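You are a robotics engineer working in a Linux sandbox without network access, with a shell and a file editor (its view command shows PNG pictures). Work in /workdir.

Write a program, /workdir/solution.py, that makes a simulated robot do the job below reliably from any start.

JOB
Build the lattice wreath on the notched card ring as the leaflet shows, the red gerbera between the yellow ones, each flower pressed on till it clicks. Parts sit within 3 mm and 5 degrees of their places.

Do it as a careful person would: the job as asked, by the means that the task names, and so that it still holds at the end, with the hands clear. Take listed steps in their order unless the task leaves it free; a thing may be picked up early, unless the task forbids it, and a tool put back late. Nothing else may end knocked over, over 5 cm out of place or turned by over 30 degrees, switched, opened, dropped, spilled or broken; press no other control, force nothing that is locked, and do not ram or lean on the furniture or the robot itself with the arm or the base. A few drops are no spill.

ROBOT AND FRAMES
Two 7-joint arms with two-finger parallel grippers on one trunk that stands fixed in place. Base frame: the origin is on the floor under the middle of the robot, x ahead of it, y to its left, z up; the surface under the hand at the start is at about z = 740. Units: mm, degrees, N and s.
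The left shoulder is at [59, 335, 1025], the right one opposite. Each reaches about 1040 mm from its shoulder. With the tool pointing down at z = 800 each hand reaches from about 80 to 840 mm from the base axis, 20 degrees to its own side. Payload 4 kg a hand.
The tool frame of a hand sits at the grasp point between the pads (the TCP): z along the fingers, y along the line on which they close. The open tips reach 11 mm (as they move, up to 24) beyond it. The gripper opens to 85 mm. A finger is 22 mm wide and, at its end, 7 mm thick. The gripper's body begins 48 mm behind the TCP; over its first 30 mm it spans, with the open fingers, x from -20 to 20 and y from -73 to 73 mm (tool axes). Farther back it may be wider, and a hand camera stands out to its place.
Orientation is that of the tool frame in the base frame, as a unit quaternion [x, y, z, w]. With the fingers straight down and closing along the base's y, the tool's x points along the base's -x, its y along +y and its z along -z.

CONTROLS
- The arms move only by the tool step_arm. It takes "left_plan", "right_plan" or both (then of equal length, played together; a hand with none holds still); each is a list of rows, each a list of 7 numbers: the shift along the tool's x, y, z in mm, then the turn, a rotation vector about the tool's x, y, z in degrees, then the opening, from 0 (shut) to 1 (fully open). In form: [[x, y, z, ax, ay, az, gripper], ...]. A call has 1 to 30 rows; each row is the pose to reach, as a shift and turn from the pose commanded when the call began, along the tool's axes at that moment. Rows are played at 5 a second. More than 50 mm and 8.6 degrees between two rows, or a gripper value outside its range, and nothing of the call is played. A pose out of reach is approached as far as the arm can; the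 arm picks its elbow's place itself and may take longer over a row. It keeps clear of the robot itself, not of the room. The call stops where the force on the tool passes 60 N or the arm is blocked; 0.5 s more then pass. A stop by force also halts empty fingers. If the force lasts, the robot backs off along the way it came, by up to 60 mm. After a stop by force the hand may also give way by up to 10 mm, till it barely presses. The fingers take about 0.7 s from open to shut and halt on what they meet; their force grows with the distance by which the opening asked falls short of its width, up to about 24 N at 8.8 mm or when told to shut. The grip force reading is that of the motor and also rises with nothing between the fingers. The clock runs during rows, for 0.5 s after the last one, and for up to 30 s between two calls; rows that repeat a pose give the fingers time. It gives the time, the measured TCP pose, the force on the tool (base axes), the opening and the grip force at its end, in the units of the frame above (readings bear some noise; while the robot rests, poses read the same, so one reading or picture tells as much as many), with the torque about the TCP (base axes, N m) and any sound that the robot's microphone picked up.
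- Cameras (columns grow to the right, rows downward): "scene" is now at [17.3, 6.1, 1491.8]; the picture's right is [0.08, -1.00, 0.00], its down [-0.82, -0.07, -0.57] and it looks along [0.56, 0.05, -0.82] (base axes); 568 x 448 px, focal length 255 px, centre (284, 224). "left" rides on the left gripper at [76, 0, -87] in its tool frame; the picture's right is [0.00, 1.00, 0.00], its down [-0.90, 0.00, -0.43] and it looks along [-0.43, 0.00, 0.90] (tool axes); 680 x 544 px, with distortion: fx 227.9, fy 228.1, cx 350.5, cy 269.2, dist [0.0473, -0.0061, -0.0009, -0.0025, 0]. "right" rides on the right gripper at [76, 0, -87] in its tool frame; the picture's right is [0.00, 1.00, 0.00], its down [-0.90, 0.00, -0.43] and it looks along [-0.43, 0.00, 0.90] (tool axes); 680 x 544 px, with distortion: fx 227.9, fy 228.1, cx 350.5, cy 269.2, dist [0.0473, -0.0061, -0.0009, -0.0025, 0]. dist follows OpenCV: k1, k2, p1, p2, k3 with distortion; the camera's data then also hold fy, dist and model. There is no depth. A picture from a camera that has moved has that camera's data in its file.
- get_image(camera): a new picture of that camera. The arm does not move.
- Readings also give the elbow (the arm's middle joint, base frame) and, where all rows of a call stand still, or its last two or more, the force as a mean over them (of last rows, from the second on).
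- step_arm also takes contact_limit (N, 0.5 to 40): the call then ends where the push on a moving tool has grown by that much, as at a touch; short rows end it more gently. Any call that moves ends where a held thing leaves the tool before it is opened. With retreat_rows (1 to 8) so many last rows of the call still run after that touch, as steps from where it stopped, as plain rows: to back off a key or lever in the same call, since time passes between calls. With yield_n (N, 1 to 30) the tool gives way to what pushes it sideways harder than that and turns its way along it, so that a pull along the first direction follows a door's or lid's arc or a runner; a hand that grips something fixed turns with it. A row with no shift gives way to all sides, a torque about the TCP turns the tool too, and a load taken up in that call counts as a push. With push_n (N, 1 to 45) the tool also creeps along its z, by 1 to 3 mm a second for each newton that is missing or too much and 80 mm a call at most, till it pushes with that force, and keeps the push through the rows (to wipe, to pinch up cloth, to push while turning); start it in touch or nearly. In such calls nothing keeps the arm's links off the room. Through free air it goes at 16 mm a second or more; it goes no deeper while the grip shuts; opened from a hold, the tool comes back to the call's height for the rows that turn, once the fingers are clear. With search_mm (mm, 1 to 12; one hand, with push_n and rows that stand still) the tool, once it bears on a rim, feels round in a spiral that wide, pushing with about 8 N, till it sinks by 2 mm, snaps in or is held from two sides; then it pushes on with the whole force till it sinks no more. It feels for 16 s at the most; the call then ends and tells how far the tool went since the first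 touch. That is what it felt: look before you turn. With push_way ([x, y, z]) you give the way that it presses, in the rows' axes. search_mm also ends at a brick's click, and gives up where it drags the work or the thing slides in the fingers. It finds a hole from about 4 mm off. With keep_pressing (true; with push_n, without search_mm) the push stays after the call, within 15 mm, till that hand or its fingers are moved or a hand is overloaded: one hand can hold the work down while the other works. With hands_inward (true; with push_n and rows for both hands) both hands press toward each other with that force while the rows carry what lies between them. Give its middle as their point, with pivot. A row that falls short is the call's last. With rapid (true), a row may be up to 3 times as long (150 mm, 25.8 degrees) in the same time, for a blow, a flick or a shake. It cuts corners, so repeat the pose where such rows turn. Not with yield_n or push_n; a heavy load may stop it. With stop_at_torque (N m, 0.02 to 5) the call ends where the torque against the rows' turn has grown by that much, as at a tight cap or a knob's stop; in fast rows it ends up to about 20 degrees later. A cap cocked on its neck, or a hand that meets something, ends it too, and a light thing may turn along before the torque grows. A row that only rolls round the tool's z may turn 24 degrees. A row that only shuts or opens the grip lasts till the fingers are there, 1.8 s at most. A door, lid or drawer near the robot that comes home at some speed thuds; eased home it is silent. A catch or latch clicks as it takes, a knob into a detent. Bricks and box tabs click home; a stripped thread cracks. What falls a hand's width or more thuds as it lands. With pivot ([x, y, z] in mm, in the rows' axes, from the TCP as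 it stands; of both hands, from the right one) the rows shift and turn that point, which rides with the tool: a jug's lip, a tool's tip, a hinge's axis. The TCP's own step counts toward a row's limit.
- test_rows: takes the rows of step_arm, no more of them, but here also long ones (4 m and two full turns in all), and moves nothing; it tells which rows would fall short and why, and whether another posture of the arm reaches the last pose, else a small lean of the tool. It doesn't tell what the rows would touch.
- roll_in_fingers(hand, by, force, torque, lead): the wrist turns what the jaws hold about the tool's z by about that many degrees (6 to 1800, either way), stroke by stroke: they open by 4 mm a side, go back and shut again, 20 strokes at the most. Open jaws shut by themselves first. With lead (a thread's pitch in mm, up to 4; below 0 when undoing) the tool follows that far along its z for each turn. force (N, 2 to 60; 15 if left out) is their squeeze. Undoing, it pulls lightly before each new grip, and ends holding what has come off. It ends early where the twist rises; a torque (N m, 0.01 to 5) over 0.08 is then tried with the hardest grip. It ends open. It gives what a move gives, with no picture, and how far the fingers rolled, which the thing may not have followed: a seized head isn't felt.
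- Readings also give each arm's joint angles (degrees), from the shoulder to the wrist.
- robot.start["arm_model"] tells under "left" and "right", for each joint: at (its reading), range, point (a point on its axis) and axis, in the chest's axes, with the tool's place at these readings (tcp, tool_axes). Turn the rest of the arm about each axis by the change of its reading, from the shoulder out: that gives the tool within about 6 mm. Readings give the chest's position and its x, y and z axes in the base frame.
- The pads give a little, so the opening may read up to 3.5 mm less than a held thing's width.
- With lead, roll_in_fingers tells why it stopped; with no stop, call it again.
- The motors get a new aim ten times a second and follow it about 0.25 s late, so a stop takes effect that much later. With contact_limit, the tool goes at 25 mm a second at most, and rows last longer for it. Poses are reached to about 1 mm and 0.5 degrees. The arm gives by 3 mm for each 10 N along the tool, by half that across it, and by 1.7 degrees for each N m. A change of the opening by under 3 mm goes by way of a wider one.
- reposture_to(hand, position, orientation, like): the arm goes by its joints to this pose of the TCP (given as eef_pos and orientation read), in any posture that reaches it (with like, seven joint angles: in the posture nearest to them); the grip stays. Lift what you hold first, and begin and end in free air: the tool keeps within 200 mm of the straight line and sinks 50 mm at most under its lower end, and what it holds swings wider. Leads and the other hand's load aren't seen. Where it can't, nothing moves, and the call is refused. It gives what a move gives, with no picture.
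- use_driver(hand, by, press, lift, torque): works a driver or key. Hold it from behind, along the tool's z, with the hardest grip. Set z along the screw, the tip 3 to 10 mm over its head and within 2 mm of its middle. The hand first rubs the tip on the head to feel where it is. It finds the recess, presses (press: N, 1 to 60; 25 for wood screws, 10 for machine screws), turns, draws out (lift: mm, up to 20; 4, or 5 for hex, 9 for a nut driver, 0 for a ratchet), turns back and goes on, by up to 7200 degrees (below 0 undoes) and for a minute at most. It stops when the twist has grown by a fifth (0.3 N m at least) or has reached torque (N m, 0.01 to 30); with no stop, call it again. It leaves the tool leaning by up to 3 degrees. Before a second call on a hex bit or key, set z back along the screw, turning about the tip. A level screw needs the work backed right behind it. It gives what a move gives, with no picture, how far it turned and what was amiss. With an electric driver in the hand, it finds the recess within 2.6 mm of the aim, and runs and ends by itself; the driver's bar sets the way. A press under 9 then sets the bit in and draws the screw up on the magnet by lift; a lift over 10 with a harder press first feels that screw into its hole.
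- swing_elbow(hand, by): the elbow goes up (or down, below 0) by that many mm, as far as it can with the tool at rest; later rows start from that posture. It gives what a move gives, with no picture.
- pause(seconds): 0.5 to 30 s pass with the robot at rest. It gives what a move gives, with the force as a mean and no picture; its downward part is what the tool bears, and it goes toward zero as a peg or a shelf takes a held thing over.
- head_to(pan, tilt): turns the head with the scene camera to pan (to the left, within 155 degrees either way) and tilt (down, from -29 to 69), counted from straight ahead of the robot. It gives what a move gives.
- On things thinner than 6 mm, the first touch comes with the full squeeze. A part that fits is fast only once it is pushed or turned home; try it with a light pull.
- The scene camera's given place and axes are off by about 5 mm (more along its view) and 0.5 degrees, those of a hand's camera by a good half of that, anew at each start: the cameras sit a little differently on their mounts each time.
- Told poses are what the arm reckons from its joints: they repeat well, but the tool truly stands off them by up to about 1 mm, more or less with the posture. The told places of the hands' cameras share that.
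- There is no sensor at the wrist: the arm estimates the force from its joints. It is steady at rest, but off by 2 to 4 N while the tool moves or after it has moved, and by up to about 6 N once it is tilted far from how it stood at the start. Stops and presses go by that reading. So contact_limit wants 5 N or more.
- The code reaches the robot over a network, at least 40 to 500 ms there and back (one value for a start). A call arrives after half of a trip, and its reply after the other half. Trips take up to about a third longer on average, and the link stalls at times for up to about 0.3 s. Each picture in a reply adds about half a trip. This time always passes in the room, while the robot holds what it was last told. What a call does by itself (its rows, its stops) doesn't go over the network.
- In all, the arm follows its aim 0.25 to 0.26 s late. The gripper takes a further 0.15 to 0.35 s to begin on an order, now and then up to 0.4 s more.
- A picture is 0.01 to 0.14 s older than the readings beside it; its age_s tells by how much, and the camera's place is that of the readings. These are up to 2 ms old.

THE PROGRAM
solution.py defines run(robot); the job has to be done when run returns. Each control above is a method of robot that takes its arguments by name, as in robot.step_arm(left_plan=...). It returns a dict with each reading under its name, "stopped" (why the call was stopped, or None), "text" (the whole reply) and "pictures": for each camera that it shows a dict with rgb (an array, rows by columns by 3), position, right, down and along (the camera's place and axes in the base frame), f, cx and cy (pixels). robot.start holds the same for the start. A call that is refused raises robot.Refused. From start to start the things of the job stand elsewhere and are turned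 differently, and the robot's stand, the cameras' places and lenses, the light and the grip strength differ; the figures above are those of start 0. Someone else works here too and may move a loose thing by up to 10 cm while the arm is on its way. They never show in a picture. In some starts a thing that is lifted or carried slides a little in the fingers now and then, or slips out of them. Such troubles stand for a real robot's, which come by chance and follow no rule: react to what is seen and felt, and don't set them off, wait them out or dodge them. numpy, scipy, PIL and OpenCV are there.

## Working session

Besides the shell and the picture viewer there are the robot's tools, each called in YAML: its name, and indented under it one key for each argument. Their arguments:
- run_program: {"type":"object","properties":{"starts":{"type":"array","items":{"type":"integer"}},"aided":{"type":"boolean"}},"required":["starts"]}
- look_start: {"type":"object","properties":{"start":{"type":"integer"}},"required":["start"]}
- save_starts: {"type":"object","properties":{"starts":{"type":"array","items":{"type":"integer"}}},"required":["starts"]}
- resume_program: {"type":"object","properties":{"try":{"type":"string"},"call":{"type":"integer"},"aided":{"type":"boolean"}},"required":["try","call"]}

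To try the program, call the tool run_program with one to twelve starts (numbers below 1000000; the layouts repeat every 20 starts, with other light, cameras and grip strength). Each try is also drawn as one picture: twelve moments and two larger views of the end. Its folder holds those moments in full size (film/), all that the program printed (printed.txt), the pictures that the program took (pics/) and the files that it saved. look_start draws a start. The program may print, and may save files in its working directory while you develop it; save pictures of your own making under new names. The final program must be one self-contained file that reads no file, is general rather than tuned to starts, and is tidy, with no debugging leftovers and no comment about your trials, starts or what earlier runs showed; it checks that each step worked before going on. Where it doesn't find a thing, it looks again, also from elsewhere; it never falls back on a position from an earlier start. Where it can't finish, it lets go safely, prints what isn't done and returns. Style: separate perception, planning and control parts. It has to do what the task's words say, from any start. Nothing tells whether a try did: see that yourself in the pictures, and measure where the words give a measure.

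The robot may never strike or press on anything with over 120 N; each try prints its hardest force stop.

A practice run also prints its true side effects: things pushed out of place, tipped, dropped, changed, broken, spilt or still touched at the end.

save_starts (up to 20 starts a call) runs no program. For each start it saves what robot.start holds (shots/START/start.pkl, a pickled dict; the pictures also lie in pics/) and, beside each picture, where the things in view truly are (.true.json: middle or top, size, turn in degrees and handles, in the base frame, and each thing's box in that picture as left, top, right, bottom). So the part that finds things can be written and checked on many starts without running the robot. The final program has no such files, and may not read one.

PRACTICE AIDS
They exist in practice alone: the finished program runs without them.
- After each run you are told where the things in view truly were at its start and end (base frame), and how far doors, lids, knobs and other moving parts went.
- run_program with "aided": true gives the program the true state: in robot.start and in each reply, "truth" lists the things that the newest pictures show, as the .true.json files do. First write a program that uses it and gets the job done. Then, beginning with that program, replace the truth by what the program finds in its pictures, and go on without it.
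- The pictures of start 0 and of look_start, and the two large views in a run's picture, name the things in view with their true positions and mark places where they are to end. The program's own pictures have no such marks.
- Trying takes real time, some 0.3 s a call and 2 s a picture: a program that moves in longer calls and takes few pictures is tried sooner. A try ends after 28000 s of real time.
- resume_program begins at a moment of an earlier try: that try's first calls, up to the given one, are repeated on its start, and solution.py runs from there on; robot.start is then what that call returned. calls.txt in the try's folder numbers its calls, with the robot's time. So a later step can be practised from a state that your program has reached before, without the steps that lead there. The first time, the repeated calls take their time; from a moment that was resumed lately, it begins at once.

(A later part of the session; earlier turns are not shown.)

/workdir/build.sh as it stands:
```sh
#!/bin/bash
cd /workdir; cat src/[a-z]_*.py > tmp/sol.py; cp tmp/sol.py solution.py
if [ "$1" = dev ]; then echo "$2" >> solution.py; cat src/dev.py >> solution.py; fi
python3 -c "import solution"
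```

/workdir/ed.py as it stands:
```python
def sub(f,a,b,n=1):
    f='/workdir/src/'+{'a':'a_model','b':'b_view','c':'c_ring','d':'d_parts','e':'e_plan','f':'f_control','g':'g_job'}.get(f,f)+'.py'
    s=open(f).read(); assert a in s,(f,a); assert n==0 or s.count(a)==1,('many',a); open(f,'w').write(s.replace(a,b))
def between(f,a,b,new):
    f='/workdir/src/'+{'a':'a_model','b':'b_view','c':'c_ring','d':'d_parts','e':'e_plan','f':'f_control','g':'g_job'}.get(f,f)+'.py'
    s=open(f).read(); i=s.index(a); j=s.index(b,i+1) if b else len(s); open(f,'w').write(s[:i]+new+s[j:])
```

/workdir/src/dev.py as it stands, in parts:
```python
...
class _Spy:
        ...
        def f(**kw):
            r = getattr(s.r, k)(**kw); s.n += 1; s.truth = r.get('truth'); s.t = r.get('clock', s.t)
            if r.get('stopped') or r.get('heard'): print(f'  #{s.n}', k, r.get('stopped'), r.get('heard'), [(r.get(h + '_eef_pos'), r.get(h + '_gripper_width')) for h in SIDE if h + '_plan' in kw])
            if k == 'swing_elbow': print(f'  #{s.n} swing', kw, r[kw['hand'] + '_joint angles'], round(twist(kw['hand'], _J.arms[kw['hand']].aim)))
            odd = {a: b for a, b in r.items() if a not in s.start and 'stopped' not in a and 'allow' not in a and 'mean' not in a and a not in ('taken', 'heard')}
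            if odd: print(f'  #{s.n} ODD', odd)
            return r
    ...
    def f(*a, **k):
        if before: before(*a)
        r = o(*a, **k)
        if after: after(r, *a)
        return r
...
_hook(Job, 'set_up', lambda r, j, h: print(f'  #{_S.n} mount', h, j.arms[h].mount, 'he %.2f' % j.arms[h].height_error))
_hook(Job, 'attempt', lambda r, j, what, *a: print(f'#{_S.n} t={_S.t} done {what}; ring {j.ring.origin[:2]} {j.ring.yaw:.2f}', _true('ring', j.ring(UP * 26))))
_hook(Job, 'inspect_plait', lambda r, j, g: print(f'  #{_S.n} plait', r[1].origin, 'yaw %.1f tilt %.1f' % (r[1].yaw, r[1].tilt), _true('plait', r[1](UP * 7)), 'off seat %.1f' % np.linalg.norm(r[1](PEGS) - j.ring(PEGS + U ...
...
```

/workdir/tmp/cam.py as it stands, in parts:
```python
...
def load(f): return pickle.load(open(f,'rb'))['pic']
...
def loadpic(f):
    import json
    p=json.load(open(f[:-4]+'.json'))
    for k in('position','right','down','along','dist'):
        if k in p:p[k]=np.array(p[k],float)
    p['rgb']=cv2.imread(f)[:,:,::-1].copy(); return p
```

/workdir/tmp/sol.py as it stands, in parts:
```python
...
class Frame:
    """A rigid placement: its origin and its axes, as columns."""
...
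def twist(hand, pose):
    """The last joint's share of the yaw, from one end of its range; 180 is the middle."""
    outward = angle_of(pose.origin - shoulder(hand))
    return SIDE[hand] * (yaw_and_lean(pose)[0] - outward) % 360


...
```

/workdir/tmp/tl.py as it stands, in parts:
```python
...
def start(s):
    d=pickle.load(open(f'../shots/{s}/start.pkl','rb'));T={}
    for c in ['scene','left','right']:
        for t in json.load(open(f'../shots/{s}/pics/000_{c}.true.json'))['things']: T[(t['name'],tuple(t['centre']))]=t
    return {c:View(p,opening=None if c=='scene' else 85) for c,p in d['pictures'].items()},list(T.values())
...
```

run_program:
  starts: [4,7,10,11,13,15,17,18]
  aided: true

```text
start 4: the program ran to its end; ended at 9 s after 4 calls; force stops 0; side effects: none; picture: runs/012_start4/film.png
truly, at the start (base frame, mm): notched card ring middle [379.0, -57.0, 766.0], turned -88.0 degrees; long lattice stick middle [379.0, -241.0, 757.0], turned 1.0 degrees; long lattice stick middle [380.0, -268.0, 757.0], turned 1.0 degrees; long lattice stick middle [380.0, -295.0, 757.0], turned 1.0 degrees; short lattice stick middle [381.0, -403.0, 757.0], turned 1.0 degrees; short lattice stick middle [385.0, -580.0, 743.0], turned -19.0 degrees; long lattice stick middle [380.0, -322.0, 757.0], turned 1.0 degrees; long lattice stick middle [380.0, -349.0, 757.0], turned 1.0 degrees; long lattice stick middle [381.0, -376.0, 757.0], turned 1.0 degrees; short lattice stick middle [381.0, -457.0, 757.0], turned 1.0 degrees; short lattice stick middle [602.0, -401.0, 746.0], turned 82.0 degrees; bronze plait middle [395.0, 298.0, 747.0], turned -89.0 degrees; fern sprig middle [579.0, -11.0, 744.0], turned -99.0 degrees; fern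 sprig middle [649.0, -21.0, 744.0], turned 85.0 degrees; fern sprig middle [601.0, -174.0, 744.0], turned 40.0 degrees; fern sprig middle [577.0, -495.0, 744.0], turned 102.0 degrees
truly, at the end (base frame, mm): notched card ring middle [379.0, -57.0, 766.0], turned -88.0 degrees; long lattice stick middle [379.0, -241.0, 757.0], turned 1.0 degrees; long lattice stick middle [380.0, -268.0, 757.0], turned 1.0 degrees; long lattice stick middle [380.0, -295.0, 757.0], turned 1.0 degrees; short lattice stick middle [381.0, -403.0, 757.0], turned 1.0 degrees; short lattice stick middle [385.0, -580.0, 743.0], turned -19.0 degrees; long lattice stick middle [380.0, -322.0, 757.0], turned 1.0 degrees; long lattice stick middle [380.0, -349.0, 757.0], turned 1.0 degrees; long lattice stick middle [381.0, -376.0, 757.0], turned 1.0 degrees; short lattice stick middle [381.0, -457.0, 757.0], turned 1.0 degrees; short lattice stick middle [602.0, -401.0, 746.0], turned 82.0 degrees; bronze plait middle [395.0, 298.0, 747.0], turned -89.0 degrees; fern sprig middle [579.0, -11.0, 744.0], turned -99.0 degrees; fern sprig middle [649.0, -21.0, 744.0], turned 85.0 degrees; fern sprig middle [601.0, -174.0, 744.0], turned 40.0 degrees; fern sprig middle [577.0, -495.0, 744.0], turned 102.0 degrees

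start 7: the program ran to its end; ended at 8 s after 4 calls; force stops 0; side effects: none; picture: runs/012_start7/film.png
truly, at the start (base frame, mm): notched card ring middle [397.0, -50.0, 766.0], turned -90.0 degrees; long lattice stick middle [370.0, -226.0, 757.0], turned 2.0 degrees; long lattice stick middle [371.0, -253.0, 757.0], turned 2.0 degrees; long lattice stick middle [372.0, -280.0, 757.0], turned 2.0 degrees; short lattice stick middle [375.0, -387.0, 757.0], turned 2.0 degrees; short lattice stick middle [376.0, -414.0, 757.0], turned 2.0 degrees; long lattice stick middle [373.0, -306.0, 757.0], turned 2.0 degrees; long lattice stick middle [373.0, -333.0, 757.0], turned 2.0 degrees; long lattice stick middle [374.0, -360.0, 757.0], turned 2.0 degrees; short lattice stick middle [687.0, -452.0, 743.0], turned -101.0 degrees; short lattice stick middle [463.0, -603.0, 743.0], turned 176.0 degrees; bronze plait middle [389.0, 308.0, 747.0], turned -90.0 degrees; fern sprig middle [622.0, 18.0, 744.0], turned 13.0 degrees; fern sprig middle [561.0, -345.0, 744.0], turned -87.0 degrees; fern sprig middle [653.0, -311.0, 744.0], turned -103.0 degrees; fern sprig middle [614.0, -486.0, 744.0], turned -16.0 degrees
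truly, at the end (base frame, mm): notched card ring middle [397.0, -50.0, 766.0], turned -90.0 degrees; long lattice stick middle [370.0, -226.0, 757.0], turned 2.0 degrees; long lattice stick middle [371.0, -253.0, 757.0], turned 2.0 degrees; long lattice stick middle [372.0, -280.0, 757.0], turned 2.0 degrees; short lattice stick middle [375.0, -387.0, 757.0], turned 2.0 degrees; short lattice stick middle [376.0, -414.0, 757.0], turned 2.0 degrees; long lattice stick middle [373.0, -306.0, 757.0], turned 2.0 degrees; long lattice stick middle [373.0, -333.0, 757.0], turned 2.0 degrees; long lattice stick middle [374.0, -360.0, 757.0], turned 2.0 degrees; short lattice stick middle [687.0, -452.0, 743.0], turned -101.0 degrees; short lattice stick middle [463.0, -603.0, 743.0], turned 176.0 degrees; bronze plait middle [389.0, 308.0, 747.0], turned -90.0 degrees; fern sprig middle [622.0, 18.0, 744.0], turned 13.0 degrees; fern sprig middle [561.0, -345.0, 744.0], turned -87.0 degrees; fern sprig middle [653.0, -311.0, 744.0], turned -103.0 degrees; fern sprig middle [614.0, -486.0, 744.0], turned -16.0 degrees

start 10: the program ran to its end; ended at 8 s after 4 calls; force stops 0; side effects: none; picture: runs/012_start10/film.png
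truly, at the start (base frame, mm): notched card ring middle [442.0, 7.0, 766.0], turned -91.0 degrees; long lattice stick middle [420.0, -177.0, 757.0], turned 2.0 degrees; long lattice stick middle [421.0, -204.0, 757.0], turned 2.0 degrees; long lattice stick middle [422.0, -231.0, 757.0], turned 2.0 degrees; short lattice stick middle [425.0, -338.0, 757.0], turned 2.0 degrees; short lattice stick middle [426.0, -365.0, 757.0], turned 2.0 degrees; long lattice stick middle [423.0, -258.0, 757.0], turned 2.0 degrees; long lattice stick middle [423.0, -284.0, 757.0], turned 2.0 degrees; long lattice stick middle [424.0, -311.0, 757.0], turned 2.0 degrees; short lattice stick middle [427.0, -392.0, 757.0], turned 2.0 degrees; short lattice stick middle [695.0, -334.0, 746.0], turned -109.0 degrees; bronze plait middle [443.0, 389.0, 747.0], turned -86.0 degrees; fern sprig middle [678.0, 150.0, 744.0], turned -112.0 degrees; fern sprig middle [642.0, 16.0, 744.0], turned -104.0 degrees; fern sprig middle [697.0, -193.0, 744.0], turned 170.0 degrees; fern sprig middle [659.0, -419.0, 744.0], turned -173.0 degrees
truly, at the end (base frame, mm): notched card ring middle [442.0, 7.0, 766.0], turned -91.0 degrees; long lattice stick middle [420.0, -177.0, 757.0], turned 2.0 degrees; long lattice stick middle [421.0, -204.0, 757.0], turned 2.0 degrees; long lattice stick middle [422.0, -231.0, 757.0], turned 2.0 degrees; short lattice stick middle [425.0, -338.0, 757.0], turned 2.0 degrees; short lattice stick middle [426.0, -365.0, 757.0], turned 2.0 degrees; long lattice stick middle [423.0, -258.0, 757.0], turned 2.0 degrees; long lattice stick middle [423.0, -284.0, 757.0], turned 2.0 degrees; long lattice stick middle [424.0, -311.0, 757.0], turned 2.0 degrees; short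 lattice stick middle [427.0, -392.0, 757.0], turned 2.0 degrees; short lattice stick middle [695.0, -334.0, 746.0], turned -109.0 degrees; bronze plait middle [443.0, 389.0, 747.0], turned -86.0 degrees; fern sprig middle [678.0, 150.0, 744.0], turned -112.0 degrees; fern sprig middle [642.0, 16.0, 744.0], turned -104.0 degrees; fern sprig middle [697.0, -193.0, 744.0], turned 170.0 degrees; fern sprig middle [659.0, -419.0, 744.0], turned -173.0 degrees

start 11: the program ran to its end; ended at 10 s after 4 calls; force stops 0; side effects: none; picture: runs/012_start11/film.png
truly, at the start (base frame, mm): notched card ring middle [397.0, 0.0, 766.0], turned -90.0 degrees; long lattice stick middle [394.0, -185.0, 757.0], turned 6.0 degrees; long lattice stick middle [397.0, -212.0, 757.0], turned 6.0 degrees; long lattice stick middle [400.0, -239.0, 757.0], turned 6.0 degrees; short lattice stick middle [411.0, -346.0, 757.0], turned 6.0 degrees; short lattice stick middle [608.0, -167.0, 748.0], turned -102.0 degrees; long lattice stick middle [402.0, -266.0, 757.0], turned 6.0 degrees; long lattice stick middle [405.0, -292.0, 757.0], turned 6.0 degrees; long lattice stick middle [408.0, -319.0, 757.0], turned 6.0 degrees; short lattice stick middle [382.0, -531.0, 743.0], turned 7.0 degrees; short lattice stick middle [419.0, -427.0, 757.0], turned 6.0 degrees; bronze plait middle [393.0, 334.0, 747.0], turned -91.0 degrees; fern sprig middle [609.0, 107.0, 744.0], turned -91.0 degrees; fern sprig middle [629.0, -101.0, 744.0], turned -85.0 degrees; fern sprig middle [677.0, -322.0, 744.0], turned 24.0 degrees; fern sprig middle [645.0, -415.0, 744.0], turned -14.0 degrees
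truly, at the end (base frame, mm): notched card ring middle [397.0, 0.0, 766.0], turned -90.0 degrees; long lattice stick middle [394.0, -185.0, 757.0], turned 6.0 degrees; long lattice stick middle [397.0, -212.0, 757.0], turned 6.0 degrees; long lattice stick middle [400.0, -239.0, 757.0], turned 6.0 degrees; short lattice stick middle [411.0, -346.0, 757.0], turned 6.0 degrees; short lattice stick middle [608.0, -167.0, 748.0], turned -102.0 degrees; long lattice stick middle [402.0, -266.0, 757.0], turned 6.0 degrees; long lattice stick middle [405.0, -292.0, 757.0], turned 6.0 degrees; long lattice stick middle [408.0, -319.0, 757.0], turned 6.0 degrees; short lattice stick middle [382.0, -531.0, 743.0], turned 7.0 degrees; short lattice stick middle [419.0, -427.0, 757.0], turned 6.0 degrees; bronze plait middle [393.0, 334.0, 747.0], turned -91.0 degrees; fern sprig middle [609.0, 107.0, 744.0], turned -91.0 degrees; fern sprig middle [629.0, -101.0, 744.0], turned -85.0 degrees; fern sprig middle [677.0, -322.0, 744.0], turned 24.0 degrees; fern sprig middle [645.0, -415.0, 744.0], turned -14.0 degrees

start 13: the program ran to its end; ended at 8 s after 4 calls; force stops 0; side effects: none; picture: runs/012_start13/film.png
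truly, at the start (base frame, mm): notched card ring middle [485.0, 142.0, 766.0], turned -90.0 degrees; long lattice stick middle [487.0, -50.0, 757.0], turned -1.0 degrees; long lattice stick middle [486.0, -77.0, 757.0], turned -1.0 degrees; long lattice stick middle [486.0, -104.0, 757.0], turned -1.0 degrees; short lattice stick middle [678.0, -378.0, 743.0], turned 112.0 degrees; short lattice stick middle [752.0, -274.0, 743.0], turned 74.0 degrees; long lattice stick middle [485.0, -131.0, 757.0], turned -1.0 degrees; long lattice stick middle [485.0, -158.0, 757.0], turned -1.0 degrees; long lattice stick middle [484.0, -185.0, 757.0], turned -1.0 degrees; short lattice stick middle [473.0, -404.0, 743.0], turned 161.0 degrees; short lattice stick middle [482.0, -292.0, 757.0], turned -1.0 degrees; bronze plait middle [486.0, 487.0, 747.0], turned -90.0 degrees; fern sprig middle [721.0, 413.0, 744.0], turned 44.0 degrees; fern sprig middle [700.0, 81.0, 744.0], turned 93.0 degrees; fern sprig middle [702.0, -59.0, 744.0], turned 118.0 degrees; fern sprig middle [666.0, -274.0, 744.0], turned 108.0 degrees
truly, at the end (base frame, mm): notched card ring middle [485.0, 142.0, 766.0], turned -90.0 degrees; long lattice stick middle [487.0, -50.0, 757.0], turned -1.0 degrees; long lattice stick middle [486.0, -77.0, 757.0], turned -1.0 degrees; long lattice stick middle [486.0, -104.0, 757.0], turned -1.0 degrees; short lattice stick middle [678.0, -378.0, 743.0], turned 112.0 degrees; short lattice stick middle [752.0, -274.0, 743.0], turned 74.0 degrees; long lattice stick middle [485.0, -131.0, 757.0], turned -1.0 degrees; long lattice stick middle [485.0, -158.0, 757.0], turned -1.0 degrees; long lattice stick middle [484.0, -185.0, 757.0], turned -1.0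 degrees; short lattice stick middle [473.0, -404.0, 743.0], turned 161.0 degrees; short lattice stick middle [482.0, -292.0, 757.0], turned -1.0 degrees; bronze plait middle [486.0, 487.0, 747.0], turned -90.0 degrees; fern sprig middle [721.0, 413.0, 744.0], turned 44.0 degrees; fern sprig middle [700.0, 81.0, 744.0], turned 93.0 degrees; fern sprig middle [702.0, -59.0, 744.0], turned 118.0 degrees; fern sprig middle [666.0, -274.0, 744.0], turned 108.0 degrees

start 15: the program ran to its end; ended at 8 s after 4 calls; force stops 0; side effects: none; picture: runs/012_start15/film.png
truly, at the start (base frame, mm): notched card ring middle [497.0, 50.0, 766.0], turned -90.0 degrees; long lattice stick middle [464.0, -156.0, 757.0], turned 0.0 degrees; long lattice stick middle [464.0, -183.0, 757.0], turned 0.0 degrees; long lattice stick middle [464.0, -210.0, 757.0], turned 0.0 degrees; short lattice stick middle [680.0, -222.0, 743.0], turned -104.0 degrees; short lattice stick middle [464.0, -345.0, 757.0], turned 0.0 degrees; long lattice stick middle [464.0, -237.0, 757.0], turned 0.0 degrees; long lattice stick middle [464.0, -264.0, 757.0], turned 0.0 degrees; long lattice stick middle [464.0, -291.0, 757.0], turned 0.0 degrees; short lattice stick middle [464.0, -372.0, 757.0], turned 0.0 degrees; short lattice stick middle [619.0, -462.0, 743.0], turned 11.0 degrees; bronze plait middle [507.0, 393.0, 747.0], turned -97.0 degrees; fern sprig middle [711.0, 149.0, 744.0], turned -60.0 degrees; fern sprig middle [714.0, -93.0, 747.0], turned 118.0 degrees; fern sprig middle [734.0, -233.0, 744.0], turned 8.0 degrees; fern sprig middle [722.0, -364.0, 744.0], turned -94.0 degrees
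truly, at the end (base frame, mm): notched card ring middle [497.0, 50.0, 766.0], turned -90.0 degrees; long lattice stick middle [464.0, -156.0, 757.0], turned 0.0 degrees; long lattice stick middle [464.0, -183.0, 757.0], turned 0.0 degrees; long lattice stick middle [464.0, -210.0, 757.0], turned 0.0 degrees; short lattice stick middle [680.0, -222.0, 743.0], turned -104.0 degrees; short lattice stick middle [464.0, -345.0, 757.0], turned 0.0 degrees; long lattice stick middle [464.0, -237.0, 757.0], turned 0.0 degrees; long lattice stick middle [464.0, -264.0, 757.0], turned 0.0 degrees; long lattice stick middle [464.0, -291.0, 757.0], turned 0.0 degrees; short lattice stick middle [464.0, -372.0, 757.0], turned 0.0 degrees; short lattice stick middle [619.0, -462.0, 743.0], turned 11.0 degrees; bronze plait middle [507.0, 393.0, 747.0], turned -97.0 degrees; fern sprig middle [711.0, 149.0, 744.0], turned -60.0 degrees; fern sprig middle [714.0, -93.0, 747.0], turned 118.0 degrees; fern sprig middle [734.0, -233.0, 744.0], turned 8.0 degrees; fern sprig middle [722.0, -364.0, 744.0], turned -94.0 degrees

start 17: the program ran to its end; ended at 8 s after 4 calls; force stops 0; side effects: none; picture: runs/012_start17/film.png
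truly, at the start (base frame, mm): notched card ring middle [497.0, 50.0, 766.0], turned -90.0 degrees; long lattice stick middle [488.0, -144.0, 757.0], turned 0.0 degrees; long lattice stick middle [488.0, -170.0, 757.0], turned 0.0 degrees; long lattice stick middle [488.0, -197.0, 757.0], turned 0.0 degrees; short lattice stick middle [569.0, -492.0, 743.0], turned -17.0 degrees; short lattice stick middle [488.0, -332.0, 757.0], turned 0.0 degrees; long lattice stick middle [488.0, -224.0, 757.0], turned 0.0 degrees; long lattice stick middle [488.0, -251.0, 757.0], turned 0.0 degrees; long lattice stick middle [488.0, -278.0, 757.0], turned 0.0 degrees; short lattice stick middle [737.0, -357.0, 746.0], turned -76.0 degrees; short lattice stick middle [488.0, -386.0, 757.0], turned 0.0 degrees; bronze plait middle [497.0, 375.0, 747.0], turned -90.0 degrees; fern sprig middle [730.0, 143.0, 744.0], turned -104.0 degrees; fern sprig middle [731.0, -99.0, 744.0], turned -44.0 degrees; fern sprig middle [732.0, -261.0, 744.0], turned -90.0 degrees; fern sprig middle [651.0, -274.0, 744.0], turned -83.0 degrees
truly, at the end (base frame, mm): notched card ring middle [497.0, 50.0, 766.0], turned -90.0 degrees; long lattice stick middle [488.0, -144.0, 757.0], turned 0.0 degrees; long lattice stick middle [488.0, -170.0, 757.0], turned 0.0 degrees; long lattice stick middle [488.0, -197.0, 757.0], turned 0.0 degrees; short lattice stick middle [569.0, -492.0, 743.0], turned -17.0 degrees; short lattice stick middle [488.0, -332.0, 757.0], turned 0.0 degrees; long lattice stick middle [488.0, -224.0, 757.0], turned 0.0 degrees; long lattice stick middle [488.0, -251.0, 757.0], turned 0.0 degrees; long lattice stick middle [488.0, -278.0, 757.0], turned 0.0 degrees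; short lattice stick middle [737.0, -357.0, 746.0], turned -76.0 degrees; short lattice stick middle [488.0, -386.0, 757.0], turned 0.0 degrees; bronze plait middle [497.0, 375.0, 747.0], turned -90.0 degrees; fern sprig middle [730.0, 143.0, 744.0], turned -104.0 degrees; fern sprig middle [731.0, -99.0, 744.0], turned -44.0 degrees; fern sprig middle [732.0, -261.0, 744.0], turned -90.0 degrees; fern sprig middle [651.0, -274.0, 744.0], turned -83.0 degrees

start 18: the program ran to its end; ended at 8 s after 4 calls; force stops 0; side effects: none; picture: runs/012_start18/film.png
truly, at the start (base frame, mm): notched card ring middle [497.0, 0.0, 766.0], turned -90.0 degrees; long lattice stick middle [474.0, -184.0, 757.0], turned -3.0 degrees; long lattice stick middle [473.0, -211.0, 757.0], turned -3.0 degrees; long lattice stick middle [471.0, -238.0, 757.0], turned -3.0 degrees; short lattice stick middle [466.0, -346.0, 757.0], turned -3.0 degrees; short lattice stick middle [772.0, -336.0, 747.0], turned 26.0 degrees; long lattice stick middle [470.0, -265.0, 757.0], turned -3.0 degrees; long lattice stick middle [469.0, -292.0, 757.0], turned -3.0 degrees; long lattice stick middle [467.0, -319.0, 757.0], turned -3.0 degrees; short lattice stick middle [488.0, -520.0, 743.0], turned 174.0 degrees; short lattice stick middle [462.0, -427.0, 757.0], turned -3.0 degrees; bronze plait middle [479.0, 351.0, 747.0], turned -92.0 degrees; fern sprig middle [705.0, 169.0, 744.0], turned -82.0 degrees; fern sprig middle [717.0, -20.0, 744.0], turned -66.0 degrees; fern sprig middle [716.0, -191.0, 744.0], turned -177.0 degrees; fern sprig middle [775.0, -326.0, 744.0], turned 80.0 degrees
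truly, at the end (base frame, mm): notched card ring middle [497.0, 0.0, 766.0], turned -90.0 degrees; long lattice stick middle [474.0, -184.0, 757.0], turned -3.0 degrees; long lattice stick middle [473.0, -211.0, 757.0], turned -3.0 degrees; long lattice stick middle [471.0, -238.0, 757.0], turned -3.0 degrees; short lattice stick middle [466.0, -346.0, 757.0], turned -3.0 degrees; short lattice stick middle [772.0, -336.0, 747.0], turned 26.0 degrees; long lattice stick middle [470.0, -265.0, 757.0], turned -3.0 degrees; long lattice stick middle [469.0, -292.0, 757.0], turned -3.0 degrees; long lattice stick middle [467.0, -319.0, 757.0], turned -3.0 degrees; short lattice stick middle [488.0, -520.0, 743.0], turned 174.0 degrees; short lattice stick middle [462.0, -427.0, 757.0], turned -3.0 degrees; bronze plait middle [479.0, 351.0, 747.0], turned -92.0 degrees; fern sprig middle [705.0, 169.0, 744.0], turned -82.0 degrees; fern sprig middle [717.0, -20.0, 744.0], turned -66.0 degrees; fern sprig middle [716.0, -191.0, 744.0], turned -177.0 degrees; fern sprig middle [775.0, -326.0, 744.0], turned 80.0 degrees
```

```bash
cd /workdir; tail -8 runs/012_start4/printed.txt | cut -c1-200; python3 - <<'E'
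import sys; sys.path.insert(0,'/workdir')
from ed import *
sub('dev',"lambda r, j, what, *a: print(f'#{_S.n} t=","lambda r, j, what, *a: j.ring and print(f'#{_S.n} t=")
E
./build.sh dev "_DROP={'stick':.06,'plait':.45,'fern':.35,'flower':.45}"
cat > tmp/mock.py <<'E'
"""smoke test: kinematic fake robot which serves the stored picture nearest in pose (and time)"""
import sys,json,glob,numpy as np
sys.path.insert(0,'/workdir');import solution as S,pickle
from cam import loadpic
from scipy.spatial.transform import Rotation as R
run=sys.argv[1];limit=int(sys.argv[2])
class Done(BaseException): pass
class Bot:
    class Refused(Exception): pass
    def __init__(s):
        s.start=pickle.load(open(f'../shots/{int(run.split("start")[1])%20}/start.pkl','rb'));s.r=dict(s.start);s.r.update(stopped=None,text='');s.n=0
        s.P=[(f,json.load(open(f[:-4]+'.json'))) for f in sorted(glob.glob(f'../runs/{run}/pics/*.png')) if '/000' not in f]
    def step_arm(s,**k):
        s.n+=1
        if s.n>limit: raise Done
        h='left' if 'left_plan' in k else 'right';row=k[h+'_plan'][-1];assert len(k[h+'_plan'])<=30
        r=s.r=dict(s.r);A=R.from_quat(r[h+'_orientation']);p=np.array(r[h+'_eef_pos'])+A.apply(row[:3]);A=A*R.from_rotvec(row[3:6],degrees=True)
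        r['stopped']=None
        if p[2]<760: p[2]=764;r['stopped']='touch'
        r[h+'_eef_pos']=list(p);r[h+'_orientation']=list(A.as_quat());r[h+'_gripper_width']=max(row[6]*85,6.7)
        r[h+'_joint angles']=[0]*6+[180-S.twist(h,S.Frame(p,A.as_matrix()))];return r
    def swing_elbow(s,**k): return s.r
    head_to=swing_elbow
    def get_image(s,camera):
        C=[p for p in s.P if camera in p[0].split('/')[-1]]
        if camera!='scene':
            e=np.array(s.r[camera+'_eef_pos'])+R.from_quat(s.r[camera+'_orientation']).apply(S.CAMERA_PLACE);C.sort(key=lambda p:np.linalg.norm(p[1]['position']-e)//15)
        return dict(s.r,pictures={camera:loadpic(C[0][0])})
try: S.run(Bot())
except Done: print('limit')
E
cd tmp; OMP_NUM_THREADS=1 python3 mock.py 011_start5 45 | cut -c1-200
```

```text
    if after: after(r, *a)
              ~~~~~^^^^^^^
  File "solution.py", line 2136, in <lambda>
    _hook(Job, 'attempt', lambda r, j, what, *a: print(f'#{_S.n} t={_S.t} done {what}; ring {j.ring.origin[:2]} {j.ring.yaw:.2f}', _true('ring', j.ring(UP * 26))))
                                                                                             ^^^^^^^^^^^^^
AttributeError: 'NoneType' object has no attribute 'origin'

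                                                                                                                                                                                                        
  #10 step_arm touch None [([np.float64(437.3578396263575), np.float64(17.593570112735776), np.float64(764.0)], 6.7)]
  #20 mount left [ 2.09 -1.09 -8.88  0.08 -0.12 -0.02] he 0.02
#20 t=0.0 done the set-up of the left hand; ring [432.94  18.37] -2.20 
  #26 step_arm touch None [([np.float64(437.73845949251574), np.float64(18.51483704546779), np.float64(764.0)], 6.7)]
  #36 mount right [-1.42 -1.26 -7.63  0.07  0.17  0.21] he 0.02
#36 t=0.0 done the set-up of the right hand; ring [433.19  17.93] -2.25 
  #42 seen right long [ 439.26 -175.55  757.72] yaw -7.8 tilt 0.1 L 264.4 
  #46 picked long in hand [-20.     0.    19.24] w 6.7 off aim [ 0.  0. -0.] yaw -7.8 tilt 0.1 tw 209 q7 -29.188850677437813 
  #49 lower long in hand [-19.49   0.    19.24] w 6.7 off aim [ 0.  0. -0.] yaw 87.8 tilt 0.0 tw 137 q7 42.93599999006753 
  #50 release long in hand [-19.49   0.    19.24] w 6.7 off aim [ 0.  0. -0.] yaw 87.8 tilt 0.0 tw 137 q7 42.93599999006753 
#54 t=0.0 done a long stick; ring [432.6   17.61] -2.40 
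  #58 seen right long [ 435.77 -202.39  757.84] yaw -7.9 tilt 0.2 L 264.0 
  #62 picked long in hand [-20.    0.   19.3] w 6.7 off aim [ 0.  0. -0.] yaw -7.9 tilt 0.2 tw 206 q7 -26.07366664259291 
  #65 lower long in hand [-19.22   0.    19.3 ] w 6.7 off aim [ 0.  0. -0.] yaw 87.7 tilt 0.0 tw 134 q7 45.67011912793362 
  #66 release long in hand [-19.22   0.    19.3 ] w 6.7 off aim [ 0.  0. -0.] yaw 87.7 tilt 0.0 tw 134 q7 45.67011912793362 
#70 t=0.0 done a long stick; ring [432.67  17.81] -2.43 
limit
```

run_program:
  starts: [4,7,10,11,13,15,17,18]
  aided: true

```text
start 4: the program ran to its end; ended at 1392 s after 842 calls; force stops 0; side effects: none; picture: runs/013_start4/film.png
truly, at the start (base frame, mm): notched card ring middle [379.0, -57.0, 766.0], turned -88.0 degrees; long lattice stick middle [379.0, -241.0, 757.0], turned 1.0 degrees; long lattice stick middle [380.0, -268.0, 757.0], turned 1.0 degrees; long lattice stick middle [380.0, -295.0, 757.0], turned 1.0 degrees; short lattice stick middle [381.0, -403.0, 757.0], turned 1.0 degrees; short lattice stick middle [385.0, -580.0, 743.0], turned -19.0 degrees; long lattice stick middle [380.0, -322.0, 757.0], turned 1.0 degrees; long lattice stick middle [380.0, -349.0, 757.0], turned 1.0 degrees; long lattice stick middle [381.0, -376.0, 757.0], turned 1.0 degrees; short lattice stick middle [381.0, -457.0, 757.0], turned 1.0 degrees; short lattice stick middle [602.0, -401.0, 746.0], turned 82.0 degrees; bronze plait middle [395.0, 298.0, 747.0], turned -89.0 degrees; fern sprig middle [579.0, -11.0, 744.0], turned -99.0 degrees; fern sprig middle [649.0, -21.0, 744.0], turned 85.0 degrees; fern sprig middle [601.0, -174.0, 744.0], turned 40.0 degrees; fern sprig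 middle [577.0, -495.0, 744.0], turned 102.0 degrees
truly, at the end (base frame, mm): notched card ring middle [371.0, -59.0, 766.0], turned -87.0 degrees; long lattice stick middle [371.0, -58.0, 748.0], turned 93.0 degrees; long lattice stick middle [409.0, -56.0, 748.0], turned 93.0 degrees; long lattice stick middle [333.0, -60.0, 748.0], turned 93.0 degrees; short lattice stick middle [447.0, -55.0, 748.0], turned 93.0 degrees; short lattice stick middle [367.0, 18.0, 755.0], turned 3.0 degrees; long lattice stick middle [370.0, -59.0, 755.0], turned 3.0 degrees; long lattice stick middle [373.0, -97.0, 755.0], turned 3.0 degrees; long lattice stick middle [369.0, -21.0, 755.0], turned 3.0 degrees; short lattice stick middle [374.0, -135.0, 755.0], turned 3.0 degrees; short lattice stick middle [295.0, -62.0, 748.0], turned 93.0 degrees; bronze plait middle [372.0, -58.0, 767.0], turned -87.0 degrees; fern sprig middle [243.0, -51.0, 778.0], turned -103.0 degrees; fern sprig middle [352.0, 71.0, 778.0], turned 19.0 degrees; fern sprig middle [497.0, -25.0, 778.0], turned 95.0 degrees; fern sprig middle [503.0, -413.0, 744.0], turned 77.0 degrees

start 7: the program ran to its end; ended at 858 s after 539 calls; force stops 0; side effects: none; picture: runs/013_start7/film.png
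truly, at the start (base frame, mm): notched card ring middle [397.0, -50.0, 766.0], turned -90.0 degrees; long lattice stick middle [370.0, -226.0, 757.0], turned 2.0 degrees; long lattice stick middle [371.0, -253.0, 757.0], turned 2.0 degrees; long lattice stick middle [372.0, -280.0, 757.0], turned 2.0 degrees; short lattice stick middle [375.0, -387.0, 757.0], turned 2.0 degrees; short lattice stick middle [376.0, -414.0, 757.0], turned 2.0 degrees; long lattice stick middle [373.0, -306.0, 757.0], turned 2.0 degrees; long lattice stick middle [373.0, -333.0, 757.0], turned 2.0 degrees; long lattice stick middle [374.0, -360.0, 757.0], turned 2.0 degrees; short lattice stick middle [687.0, -452.0, 743.0], turned -101.0 degrees; short lattice stick middle [463.0, -603.0, 743.0], turned 176.0 degrees; bronze plait middle [389.0, 308.0, 747.0], turned -90.0 degrees; fern sprig middle [622.0, 18.0, 744.0], turned 13.0 degrees; fern sprig middle [561.0, -345.0, 744.0], turned -87.0 degrees; fern sprig middle [653.0, -311.0, 744.0], turned -103.0 degrees; fern sprig middle [614.0, -486.0, 744.0], turned -16.0 degrees
truly, at the end (base frame, mm): notched card ring middle [400.0, -52.0, 766.0], turned -88.0 degrees; long lattice stick middle [400.0, -52.0, 748.0], turned 92.0 degrees; long lattice stick middle [438.0, -50.0, 748.0], turned 92.0 degrees; long lattice stick middle [362.0, -53.0, 748.0], turned 92.0 degrees; short lattice stick middle [476.0, -51.0, 748.0], turned 92.0 degrees; short lattice stick middle [324.0, -54.0, 748.0], turned 92.0 degrees; long lattice stick middle [401.0, -52.0, 755.0], turned 2.0 degrees; long lattice stick middle [402.0, -90.0, 755.0], turned 2.0 degrees; long lattice stick middle [399.0, -14.0, 755.0], turned 2.0 degrees; short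 lattice stick middle [398.0, 24.0, 755.0], turned 2.0 degrees; short lattice stick middle [403.0, -128.0, 755.0], turned -178.0 degrees; bronze plait middle [401.0, -52.0, 767.0], turned -88.0 degrees; fern sprig middle [271.0, -43.0, 778.0], turned -104.0 degrees; fern sprig middle [383.0, 76.0, 778.0], turned 18.0 degrees; fern sprig middle [526.0, -21.0, 778.0], turned 94.0 degrees; fern sprig middle [488.0, -307.0, 744.0], turned 78.0 degrees

start 10: the program ran to its end; ended at 1096 s after 718 calls; force stops 1, the hardest at 60 N; side effects: none; picture: runs/013_start10/film.png
truly, at the start (base frame, mm): notched card ring middle [442.0, 7.0, 766.0], turned -91.0 degrees; long lattice stick middle [420.0, -177.0, 757.0], turned 2.0 degrees; long lattice stick middle [421.0, -204.0, 757.0], turned 2.0 degrees; long lattice stick middle [422.0, -231.0, 757.0], turned 2.0 degrees; short lattice stick middle [425.0, -338.0, 757.0], turned 2.0 degrees; short lattice stick middle [426.0, -365.0, 757.0], turned 2.0 degrees; long lattice stick middle [423.0, -258.0, 757.0], turned 2.0 degrees; long lattice stick middle [423.0, -284.0, 757.0], turned 2.0 degrees; long lattice stick middle [424.0, -311.0, 757.0], turned 2.0 degrees; short lattice stick middle [427.0, -392.0, 757.0], turned 2.0 degrees; short lattice stick middle [695.0, -334.0, 746.0], turned -109.0 degrees; bronze plait middle [443.0, 389.0, 747.0], turned -86.0 degrees; fern sprig middle [678.0, 150.0, 744.0], turned -112.0 degrees; fern sprig middle [642.0, 16.0, 744.0], turned -104.0 degrees; fern sprig middle [697.0, -193.0, 744.0], turned 170.0 degrees; fern sprig middle [659.0, -419.0, 744.0], turned -173.0 degrees
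truly, at the end (base frame, mm): notched card ring middle [446.0, 12.0, 766.0], turned -89.0 degrees; long lattice stick middle [445.0, 12.0, 748.0], turned 91.0 degrees; long lattice stick middle [484.0, 12.0, 748.0], turned 91.0 degrees; long lattice stick middle [408.0, 11.0, 748.0], turned 91.0 degrees; short lattice stick middle [521.0, 14.0, 748.0], turned 91.0 degrees; short lattice stick middle [370.0, 10.0, 748.0], turned 91.0 degrees; long lattice stick middle [447.0, 12.0, 755.0], turned 2.0 degrees; long lattice stick middle [448.0, -26.0, 755.0], turned 2.0 degrees; long lattice stick middle [446.0, 50.0, 755.0], turned 1.0 degrees; short lattice stick middle [448.0, -64.0, 755.0], turned 2.0 degrees; short lattice stick middle [445.0, 88.0, 755.0], turned 1.0 degrees; bronze plait middle [447.0, 11.0, 767.0], turned -89.0 degrees; fern sprig middle [431.0, 137.0, 778.0], turned 14.0 degrees; fern sprig middle [325.0, 20.0, 778.0], turned -93.0 degrees; fern sprig middle [578.0, 42.0, 778.0], turned 86.0 degrees; fern sprig middle [422.0, -119.0, 778.0], turned -176.0 degrees

start 11: the program ran to its end; ended at 1008 s after 511 calls; force stops 0; side effects: none; picture: runs/013_start11/film.png
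truly, at the start (base frame, mm): notched card ring middle [397.0, 0.0, 766.0], turned -90.0 degrees; long lattice stick middle [394.0, -185.0, 757.0], turned 6.0 degrees; long lattice stick middle [397.0, -212.0, 757.0], turned 6.0 degrees; long lattice stick middle [400.0, -239.0, 757.0], turned 6.0 degrees; short lattice stick middle [411.0, -346.0, 757.0], turned 6.0 degrees; short lattice stick middle [608.0, -167.0, 748.0], turned -102.0 degrees; long lattice stick middle [402.0, -266.0, 757.0], turned 6.0 degrees; long lattice stick middle [405.0, -292.0, 757.0], turned 6.0 degrees; long lattice stick middle [408.0, -319.0, 757.0], turned 6.0 degrees; short lattice stick middle [382.0, -531.0, 743.0], turned 7.0 degrees; short lattice stick middle [419.0, -427.0, 757.0], turned 6.0 degrees; bronze plait middle [393.0, 334.0, 747.0], turned -91.0 degrees; fern sprig middle [609.0, 107.0, 744.0], turned -91.0 degrees; fern sprig middle [629.0, -101.0, 744.0], turned -85.0 degrees; fern sprig middle [677.0, -322.0, 744.0], turned 24.0 degrees; fern sprig middle [645.0, -415.0, 744.0], turned -14.0 degrees
truly, at the end (base frame, mm): notched card ring middle [419.0, 3.0, 766.0], turned -89.0 degrees; long lattice stick middle [457.0, -9.0, 761.0], turned 91.0 degrees; long lattice stick middle [426.0, -128.0, 763.0], turned 34.0 degrees; long lattice stick middle [419.0, 4.0, 748.0], turned 91.0 degrees; short lattice stick middle [412.0, -354.0, 757.0], turned 6.0 degrees; short lattice stick middle [608.0, -167.0, 748.0], turned -102.0 degrees; long lattice stick middle [403.0, -273.0, 757.0], turned 6.0 degrees; long lattice stick middle [406.0, -300.0, 757.0], turned 6.0 degrees; long lattice stick middle [409.0, -327.0, 757.0], turned 6.0 degrees; short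 lattice stick middle [382.0, -531.0, 743.0], turned 7.0 degrees; short lattice stick middle [420.0, -434.0, 757.0], turned 6.0 degrees; bronze plait middle [393.0, 334.0, 747.0], turned -91.0 degrees; fern sprig middle [609.0, 107.0, 744.0], turned -91.0 degrees; fern sprig middle [629.0, -101.0, 744.0], turned -85.0 degrees; fern sprig middle [677.0, -322.0, 744.0], turned 24.0 degrees; fern sprig middle [645.0, -415.0, 744.0], turned -14.0 degrees

start 13: the program ran to its end; ended at 1318 s after 853 calls; force stops 2, the hardest at 60 N; side effects: none; picture: runs/013_start13/film.png
truly, at the start (base frame, mm): notched card ring middle [485.0, 142.0, 766.0], turned -90.0 degrees; long lattice stick middle [487.0, -50.0, 757.0], turned -1.0 degrees; long lattice stick middle [486.0, -77.0, 757.0], turned -1.0 degrees; long lattice stick middle [486.0, -104.0, 757.0], turned -1.0 degrees; short lattice stick middle [678.0, -378.0, 743.0], turned 112.0 degrees; short lattice stick middle [752.0, -274.0, 743.0], turned 74.0 degrees; long lattice stick middle [485.0, -131.0, 757.0], turned -1.0 degrees; long lattice stick middle [485.0, -158.0, 757.0], turned -1.0 degrees; long lattice stick middle [484.0, -185.0, 757.0], turned -1.0 degrees; short lattice stick middle [473.0, -404.0, 743.0], turned 161.0 degrees; short lattice stick middle [482.0, -292.0, 757.0], turned -1.0 degrees; bronze plait middle [486.0, 487.0, 747.0], turned -90.0 degrees; fern sprig middle [721.0, 413.0, 744.0], turned 44.0 degrees; fern sprig middle [700.0, 81.0, 744.0], turned 93.0 degrees; fern sprig middle [702.0, -59.0, 744.0], turned 118.0 degrees; fern sprig middle [666.0, -274.0, 744.0], turned 108.0 degrees
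truly, at the end (base frame, mm): notched card ring middle [489.0, 177.0, 766.0], turned -76.0 degrees; long lattice stick middle [498.0, 141.0, 755.0], turned 14.0 degrees; long lattice stick middle [480.0, 215.0, 755.0], turned -166.0 degrees; long lattice stick middle [489.0, 177.0, 748.0], turned 104.0 degrees; short lattice stick middle [507.0, 104.0, 755.0], turned 14.0 degrees; short lattice stick middle [470.0, 251.0, 755.0], turned -166.0 degrees; long lattice stick middle [526.0, 187.0, 748.0], turned 104.0 degrees; long lattice stick middle [452.0, 169.0, 748.0], turned 104.0 degrees; long lattice stick middle [489.0, 177.0, 755.0], turned 14.0 degrees; short lattice stick middle [415.0, 160.0, 748.0], turned -76.0 degrees; short lattice stick middle [562.0, 196.0, 748.0], turned -76.0 degrees; bronze plait middle [489.0, 178.0, 767.0], turned -76.0 degrees; fern sprig middle [567.0, 342.0, 744.0], turned 22.0 degrees; fern sprig middle [606.0, 233.0, 778.0], turned 105.0 degrees; fern sprig middle [360.0, 159.0, 778.0], turned -92.0 degrees; fern sprig middle [445.0, 301.0, 778.0], turned 32.0 degrees

start 15: the program ran to its end; ended at 992 s after 721 calls; force stops 0; side effects: none; picture: runs/013_start15/film.png
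truly, at the start (base frame, mm): notched card ring middle [497.0, 50.0, 766.0], turned -90.0 degrees; long lattice stick middle [464.0, -156.0, 757.0], turned 0.0 degrees; long lattice stick middle [464.0, -183.0, 757.0], turned 0.0 degrees; long lattice stick middle [464.0, -210.0, 757.0], turned 0.0 degrees; short lattice stick middle [680.0, -222.0, 743.0], turned -104.0 degrees; short lattice stick middle [464.0, -345.0, 757.0], turned 0.0 degrees; long lattice stick middle [464.0, -237.0, 757.0], turned 0.0 degrees; long lattice stick middle [464.0, -264.0, 757.0], turned 0.0 degrees; long lattice stick middle [464.0, -291.0, 757.0], turned 0.0 degrees; short lattice stick middle [464.0, -372.0, 757.0], turned 0.0 degrees; short lattice stick middle [619.0, -462.0, 743.0], turned 11.0 degrees; bronze plait middle [507.0, 393.0, 747.0], turned -97.0 degrees; fern sprig middle [711.0, 149.0, 744.0], turned -60.0 degrees; fern sprig middle [714.0, -93.0, 747.0], turned 118.0 degrees; fern sprig middle [734.0, -233.0, 744.0], turned 8.0 degrees; fern sprig middle [722.0, -364.0, 744.0], turned -94.0 degrees
truly, at the end (base frame, mm): notched card ring middle [490.0, 56.0, 766.0], turned -87.0 degrees; long lattice stick middle [489.0, 56.0, 748.0], turned 93.0 degrees; long lattice stick middle [528.0, 58.0, 748.0], turned 93.0 degrees; long lattice stick middle [452.0, 55.0, 748.0], turned 92.0 degrees; short lattice stick middle [566.0, 59.0, 748.0], turned -87.0 degrees; short lattice stick middle [414.0, 53.0, 748.0], turned 93.0 degrees; long lattice stick middle [490.0, 56.0, 755.0], turned 2.0 degrees; long lattice stick middle [491.0, 17.0, 755.0], turned 3.0 degrees; long lattice stick middle [488.0, 93.0, 755.0], turned 3.0 degrees; short lattice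 stick middle [492.0, -20.0, 755.0], turned 3.0 degrees; short lattice stick middle [487.0, 131.0, 756.0], turned 3.0 degrees; bronze plait middle [490.0, 57.0, 767.0], turned -88.0 degrees; fern sprig middle [372.0, 63.0, 778.0], turned -89.0 degrees; fern sprig middle [468.0, -72.0, 778.0], turned -180.0 degrees; fern sprig middle [475.0, 151.0, 768.0], turned 2.0 degrees; fern sprig middle [614.0, 88.0, 778.0], turned 95.0 degrees

start 17: the program ran to its end; ended at 1280 s after 772 calls; force stops 0; side effects: none; picture: runs/013_start17/film.png
truly, at the start (base frame, mm): notched card ring middle [497.0, 50.0, 766.0], turned -90.0 degrees; long lattice stick middle [488.0, -144.0, 757.0], turned 0.0 degrees; long lattice stick middle [488.0, -170.0, 757.0], turned 0.0 degrees; long lattice stick middle [488.0, -197.0, 757.0], turned 0.0 degrees; short lattice stick middle [569.0, -492.0, 743.0], turned -17.0 degrees; short lattice stick middle [488.0, -332.0, 757.0], turned 0.0 degrees; long lattice stick middle [488.0, -224.0, 757.0], turned 0.0 degrees; long lattice stick middle [488.0, -251.0, 757.0], turned 0.0 degrees; long lattice stick middle [488.0, -278.0, 757.0], turned 0.0 degrees; short lattice stick middle [737.0, -357.0, 746.0], turned -76.0 degrees; short lattice stick middle [488.0, -386.0, 757.0], turned 0.0 degrees; bronze plait middle [497.0, 375.0, 747.0], turned -90.0 degrees; fern sprig middle [730.0, 143.0, 744.0], turned -104.0 degrees; fern sprig middle [731.0, -99.0, 744.0], turned -44.0 degrees; fern sprig middle [732.0, -261.0, 744.0], turned -90.0 degrees; fern sprig middle [651.0, -274.0, 744.0], turned -83.0 degrees
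truly, at the end (base frame, mm): notched card ring middle [494.0, 54.0, 766.0], turned -90.0 degrees; long lattice stick middle [494.0, 54.0, 748.0], turned 90.0 degrees; long lattice stick middle [532.0, 55.0, 748.0], turned 90.0 degrees; long lattice stick middle [456.0, 54.0, 748.0], turned 90.0 degrees; short lattice stick middle [493.0, 129.0, 755.0], turned 0.0 degrees; short lattice stick middle [570.0, 55.0, 748.0], turned -90.0 degrees; long lattice stick middle [494.0, 54.0, 755.0], turned 0.0 degrees; long lattice stick middle [495.0, 16.0, 755.0], turned 1.0 degrees; long lattice stick middle [494.0, 92.0, 755.0], turned 0.0 degrees; short lattice stick middle [494.0, -22.0, 755.0], turned -180.0 degrees; short lattice stick middle [417.0, 54.0, 748.0], turned 90.0 degrees; bronze plait middle [493.0, 55.0, 767.0], turned -90.0 degrees; fern sprig middle [365.0, 66.0, 778.0], turned -105.0 degrees; fern sprig middle [479.0, 185.0, 778.0], turned 17.0 degrees; fern sprig middle [467.0, -74.0, 778.0], turned -180.0 degrees; fern sprig middle [620.0, 82.0, 778.0], turned 93.0 degrees

start 18: the program ran to its end; ended at 1756 s after 1030 calls; force stops 0; side effects: none; picture: runs/013_start18/film.png
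truly, at the start (base frame, mm): notched card ring middle [497.0, 0.0, 766.0], turned -90.0 degrees; long lattice stick middle [474.0, -184.0, 757.0], turned -3.0 degrees; long lattice stick middle [473.0, -211.0, 757.0], turned -3.0 degrees; long lattice stick middle [471.0, -238.0, 757.0], turned -3.0 degrees; short lattice stick middle [466.0, -346.0, 757.0], turned -3.0 degrees; short lattice stick middle [772.0, -336.0, 747.0], turned 26.0 degrees; long lattice stick middle [470.0, -265.0, 757.0], turned -3.0 degrees; long lattice stick middle [469.0, -292.0, 757.0], turned -3.0 degrees; long lattice stick middle [467.0, -319.0, 757.0], turned -3.0 degrees; short lattice stick middle [488.0, -520.0, 743.0], turned 174.0 degrees; short lattice stick middle [462.0, -427.0, 757.0], turned -3.0 degrees; bronze plait middle [479.0, 351.0, 747.0], turned -92.0 degrees; fern sprig middle [705.0, 169.0, 744.0], turned -82.0 degrees; fern sprig middle [717.0, -20.0, 744.0], turned -66.0 degrees; fern sprig middle [716.0, -191.0, 744.0], turned -177.0 degrees; fern sprig middle [775.0, -326.0, 744.0], turned 80.0 degrees
truly, at the end (base frame, mm): notched card ring middle [460.0, 25.0, 766.0], turned -86.0 degrees; long lattice stick middle [460.0, 25.0, 748.0], turned 94.0 degrees; long lattice stick middle [498.0, 28.0, 748.0], turned 94.0 degrees; long lattice stick middle [422.0, 22.0, 748.0], turned 94.0 degrees; short lattice stick middle [536.0, 31.0, 748.0], turned 94.0 degrees; short lattice stick middle [454.0, 100.0, 755.0], turned -176.0 degrees; long lattice stick middle [459.0, 25.0, 755.0], turned 4.0 degrees; long lattice stick middle [461.0, -13.0, 755.0], turned 4.0 degrees; long lattice stick middle [457.0, 63.0, 755.0], turned 4.0 degrees; short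 lattice stick middle [466.0, -51.0, 755.0], turned -176.0 degrees; short lattice stick middle [384.0, 19.0, 748.0], turned 94.0 degrees; bronze plait middle [461.0, 25.0, 767.0], turned -86.0 degrees; fern sprig middle [333.0, 29.0, 778.0], turned -99.0 degrees; fern sprig middle [587.0, 62.0, 778.0], turned 93.0 degrees; fern sprig middle [442.0, -106.0, 778.0], turned -174.0 degrees; fern sprig middle [437.0, 153.0, 778.0], turned 19.0 degrees
```

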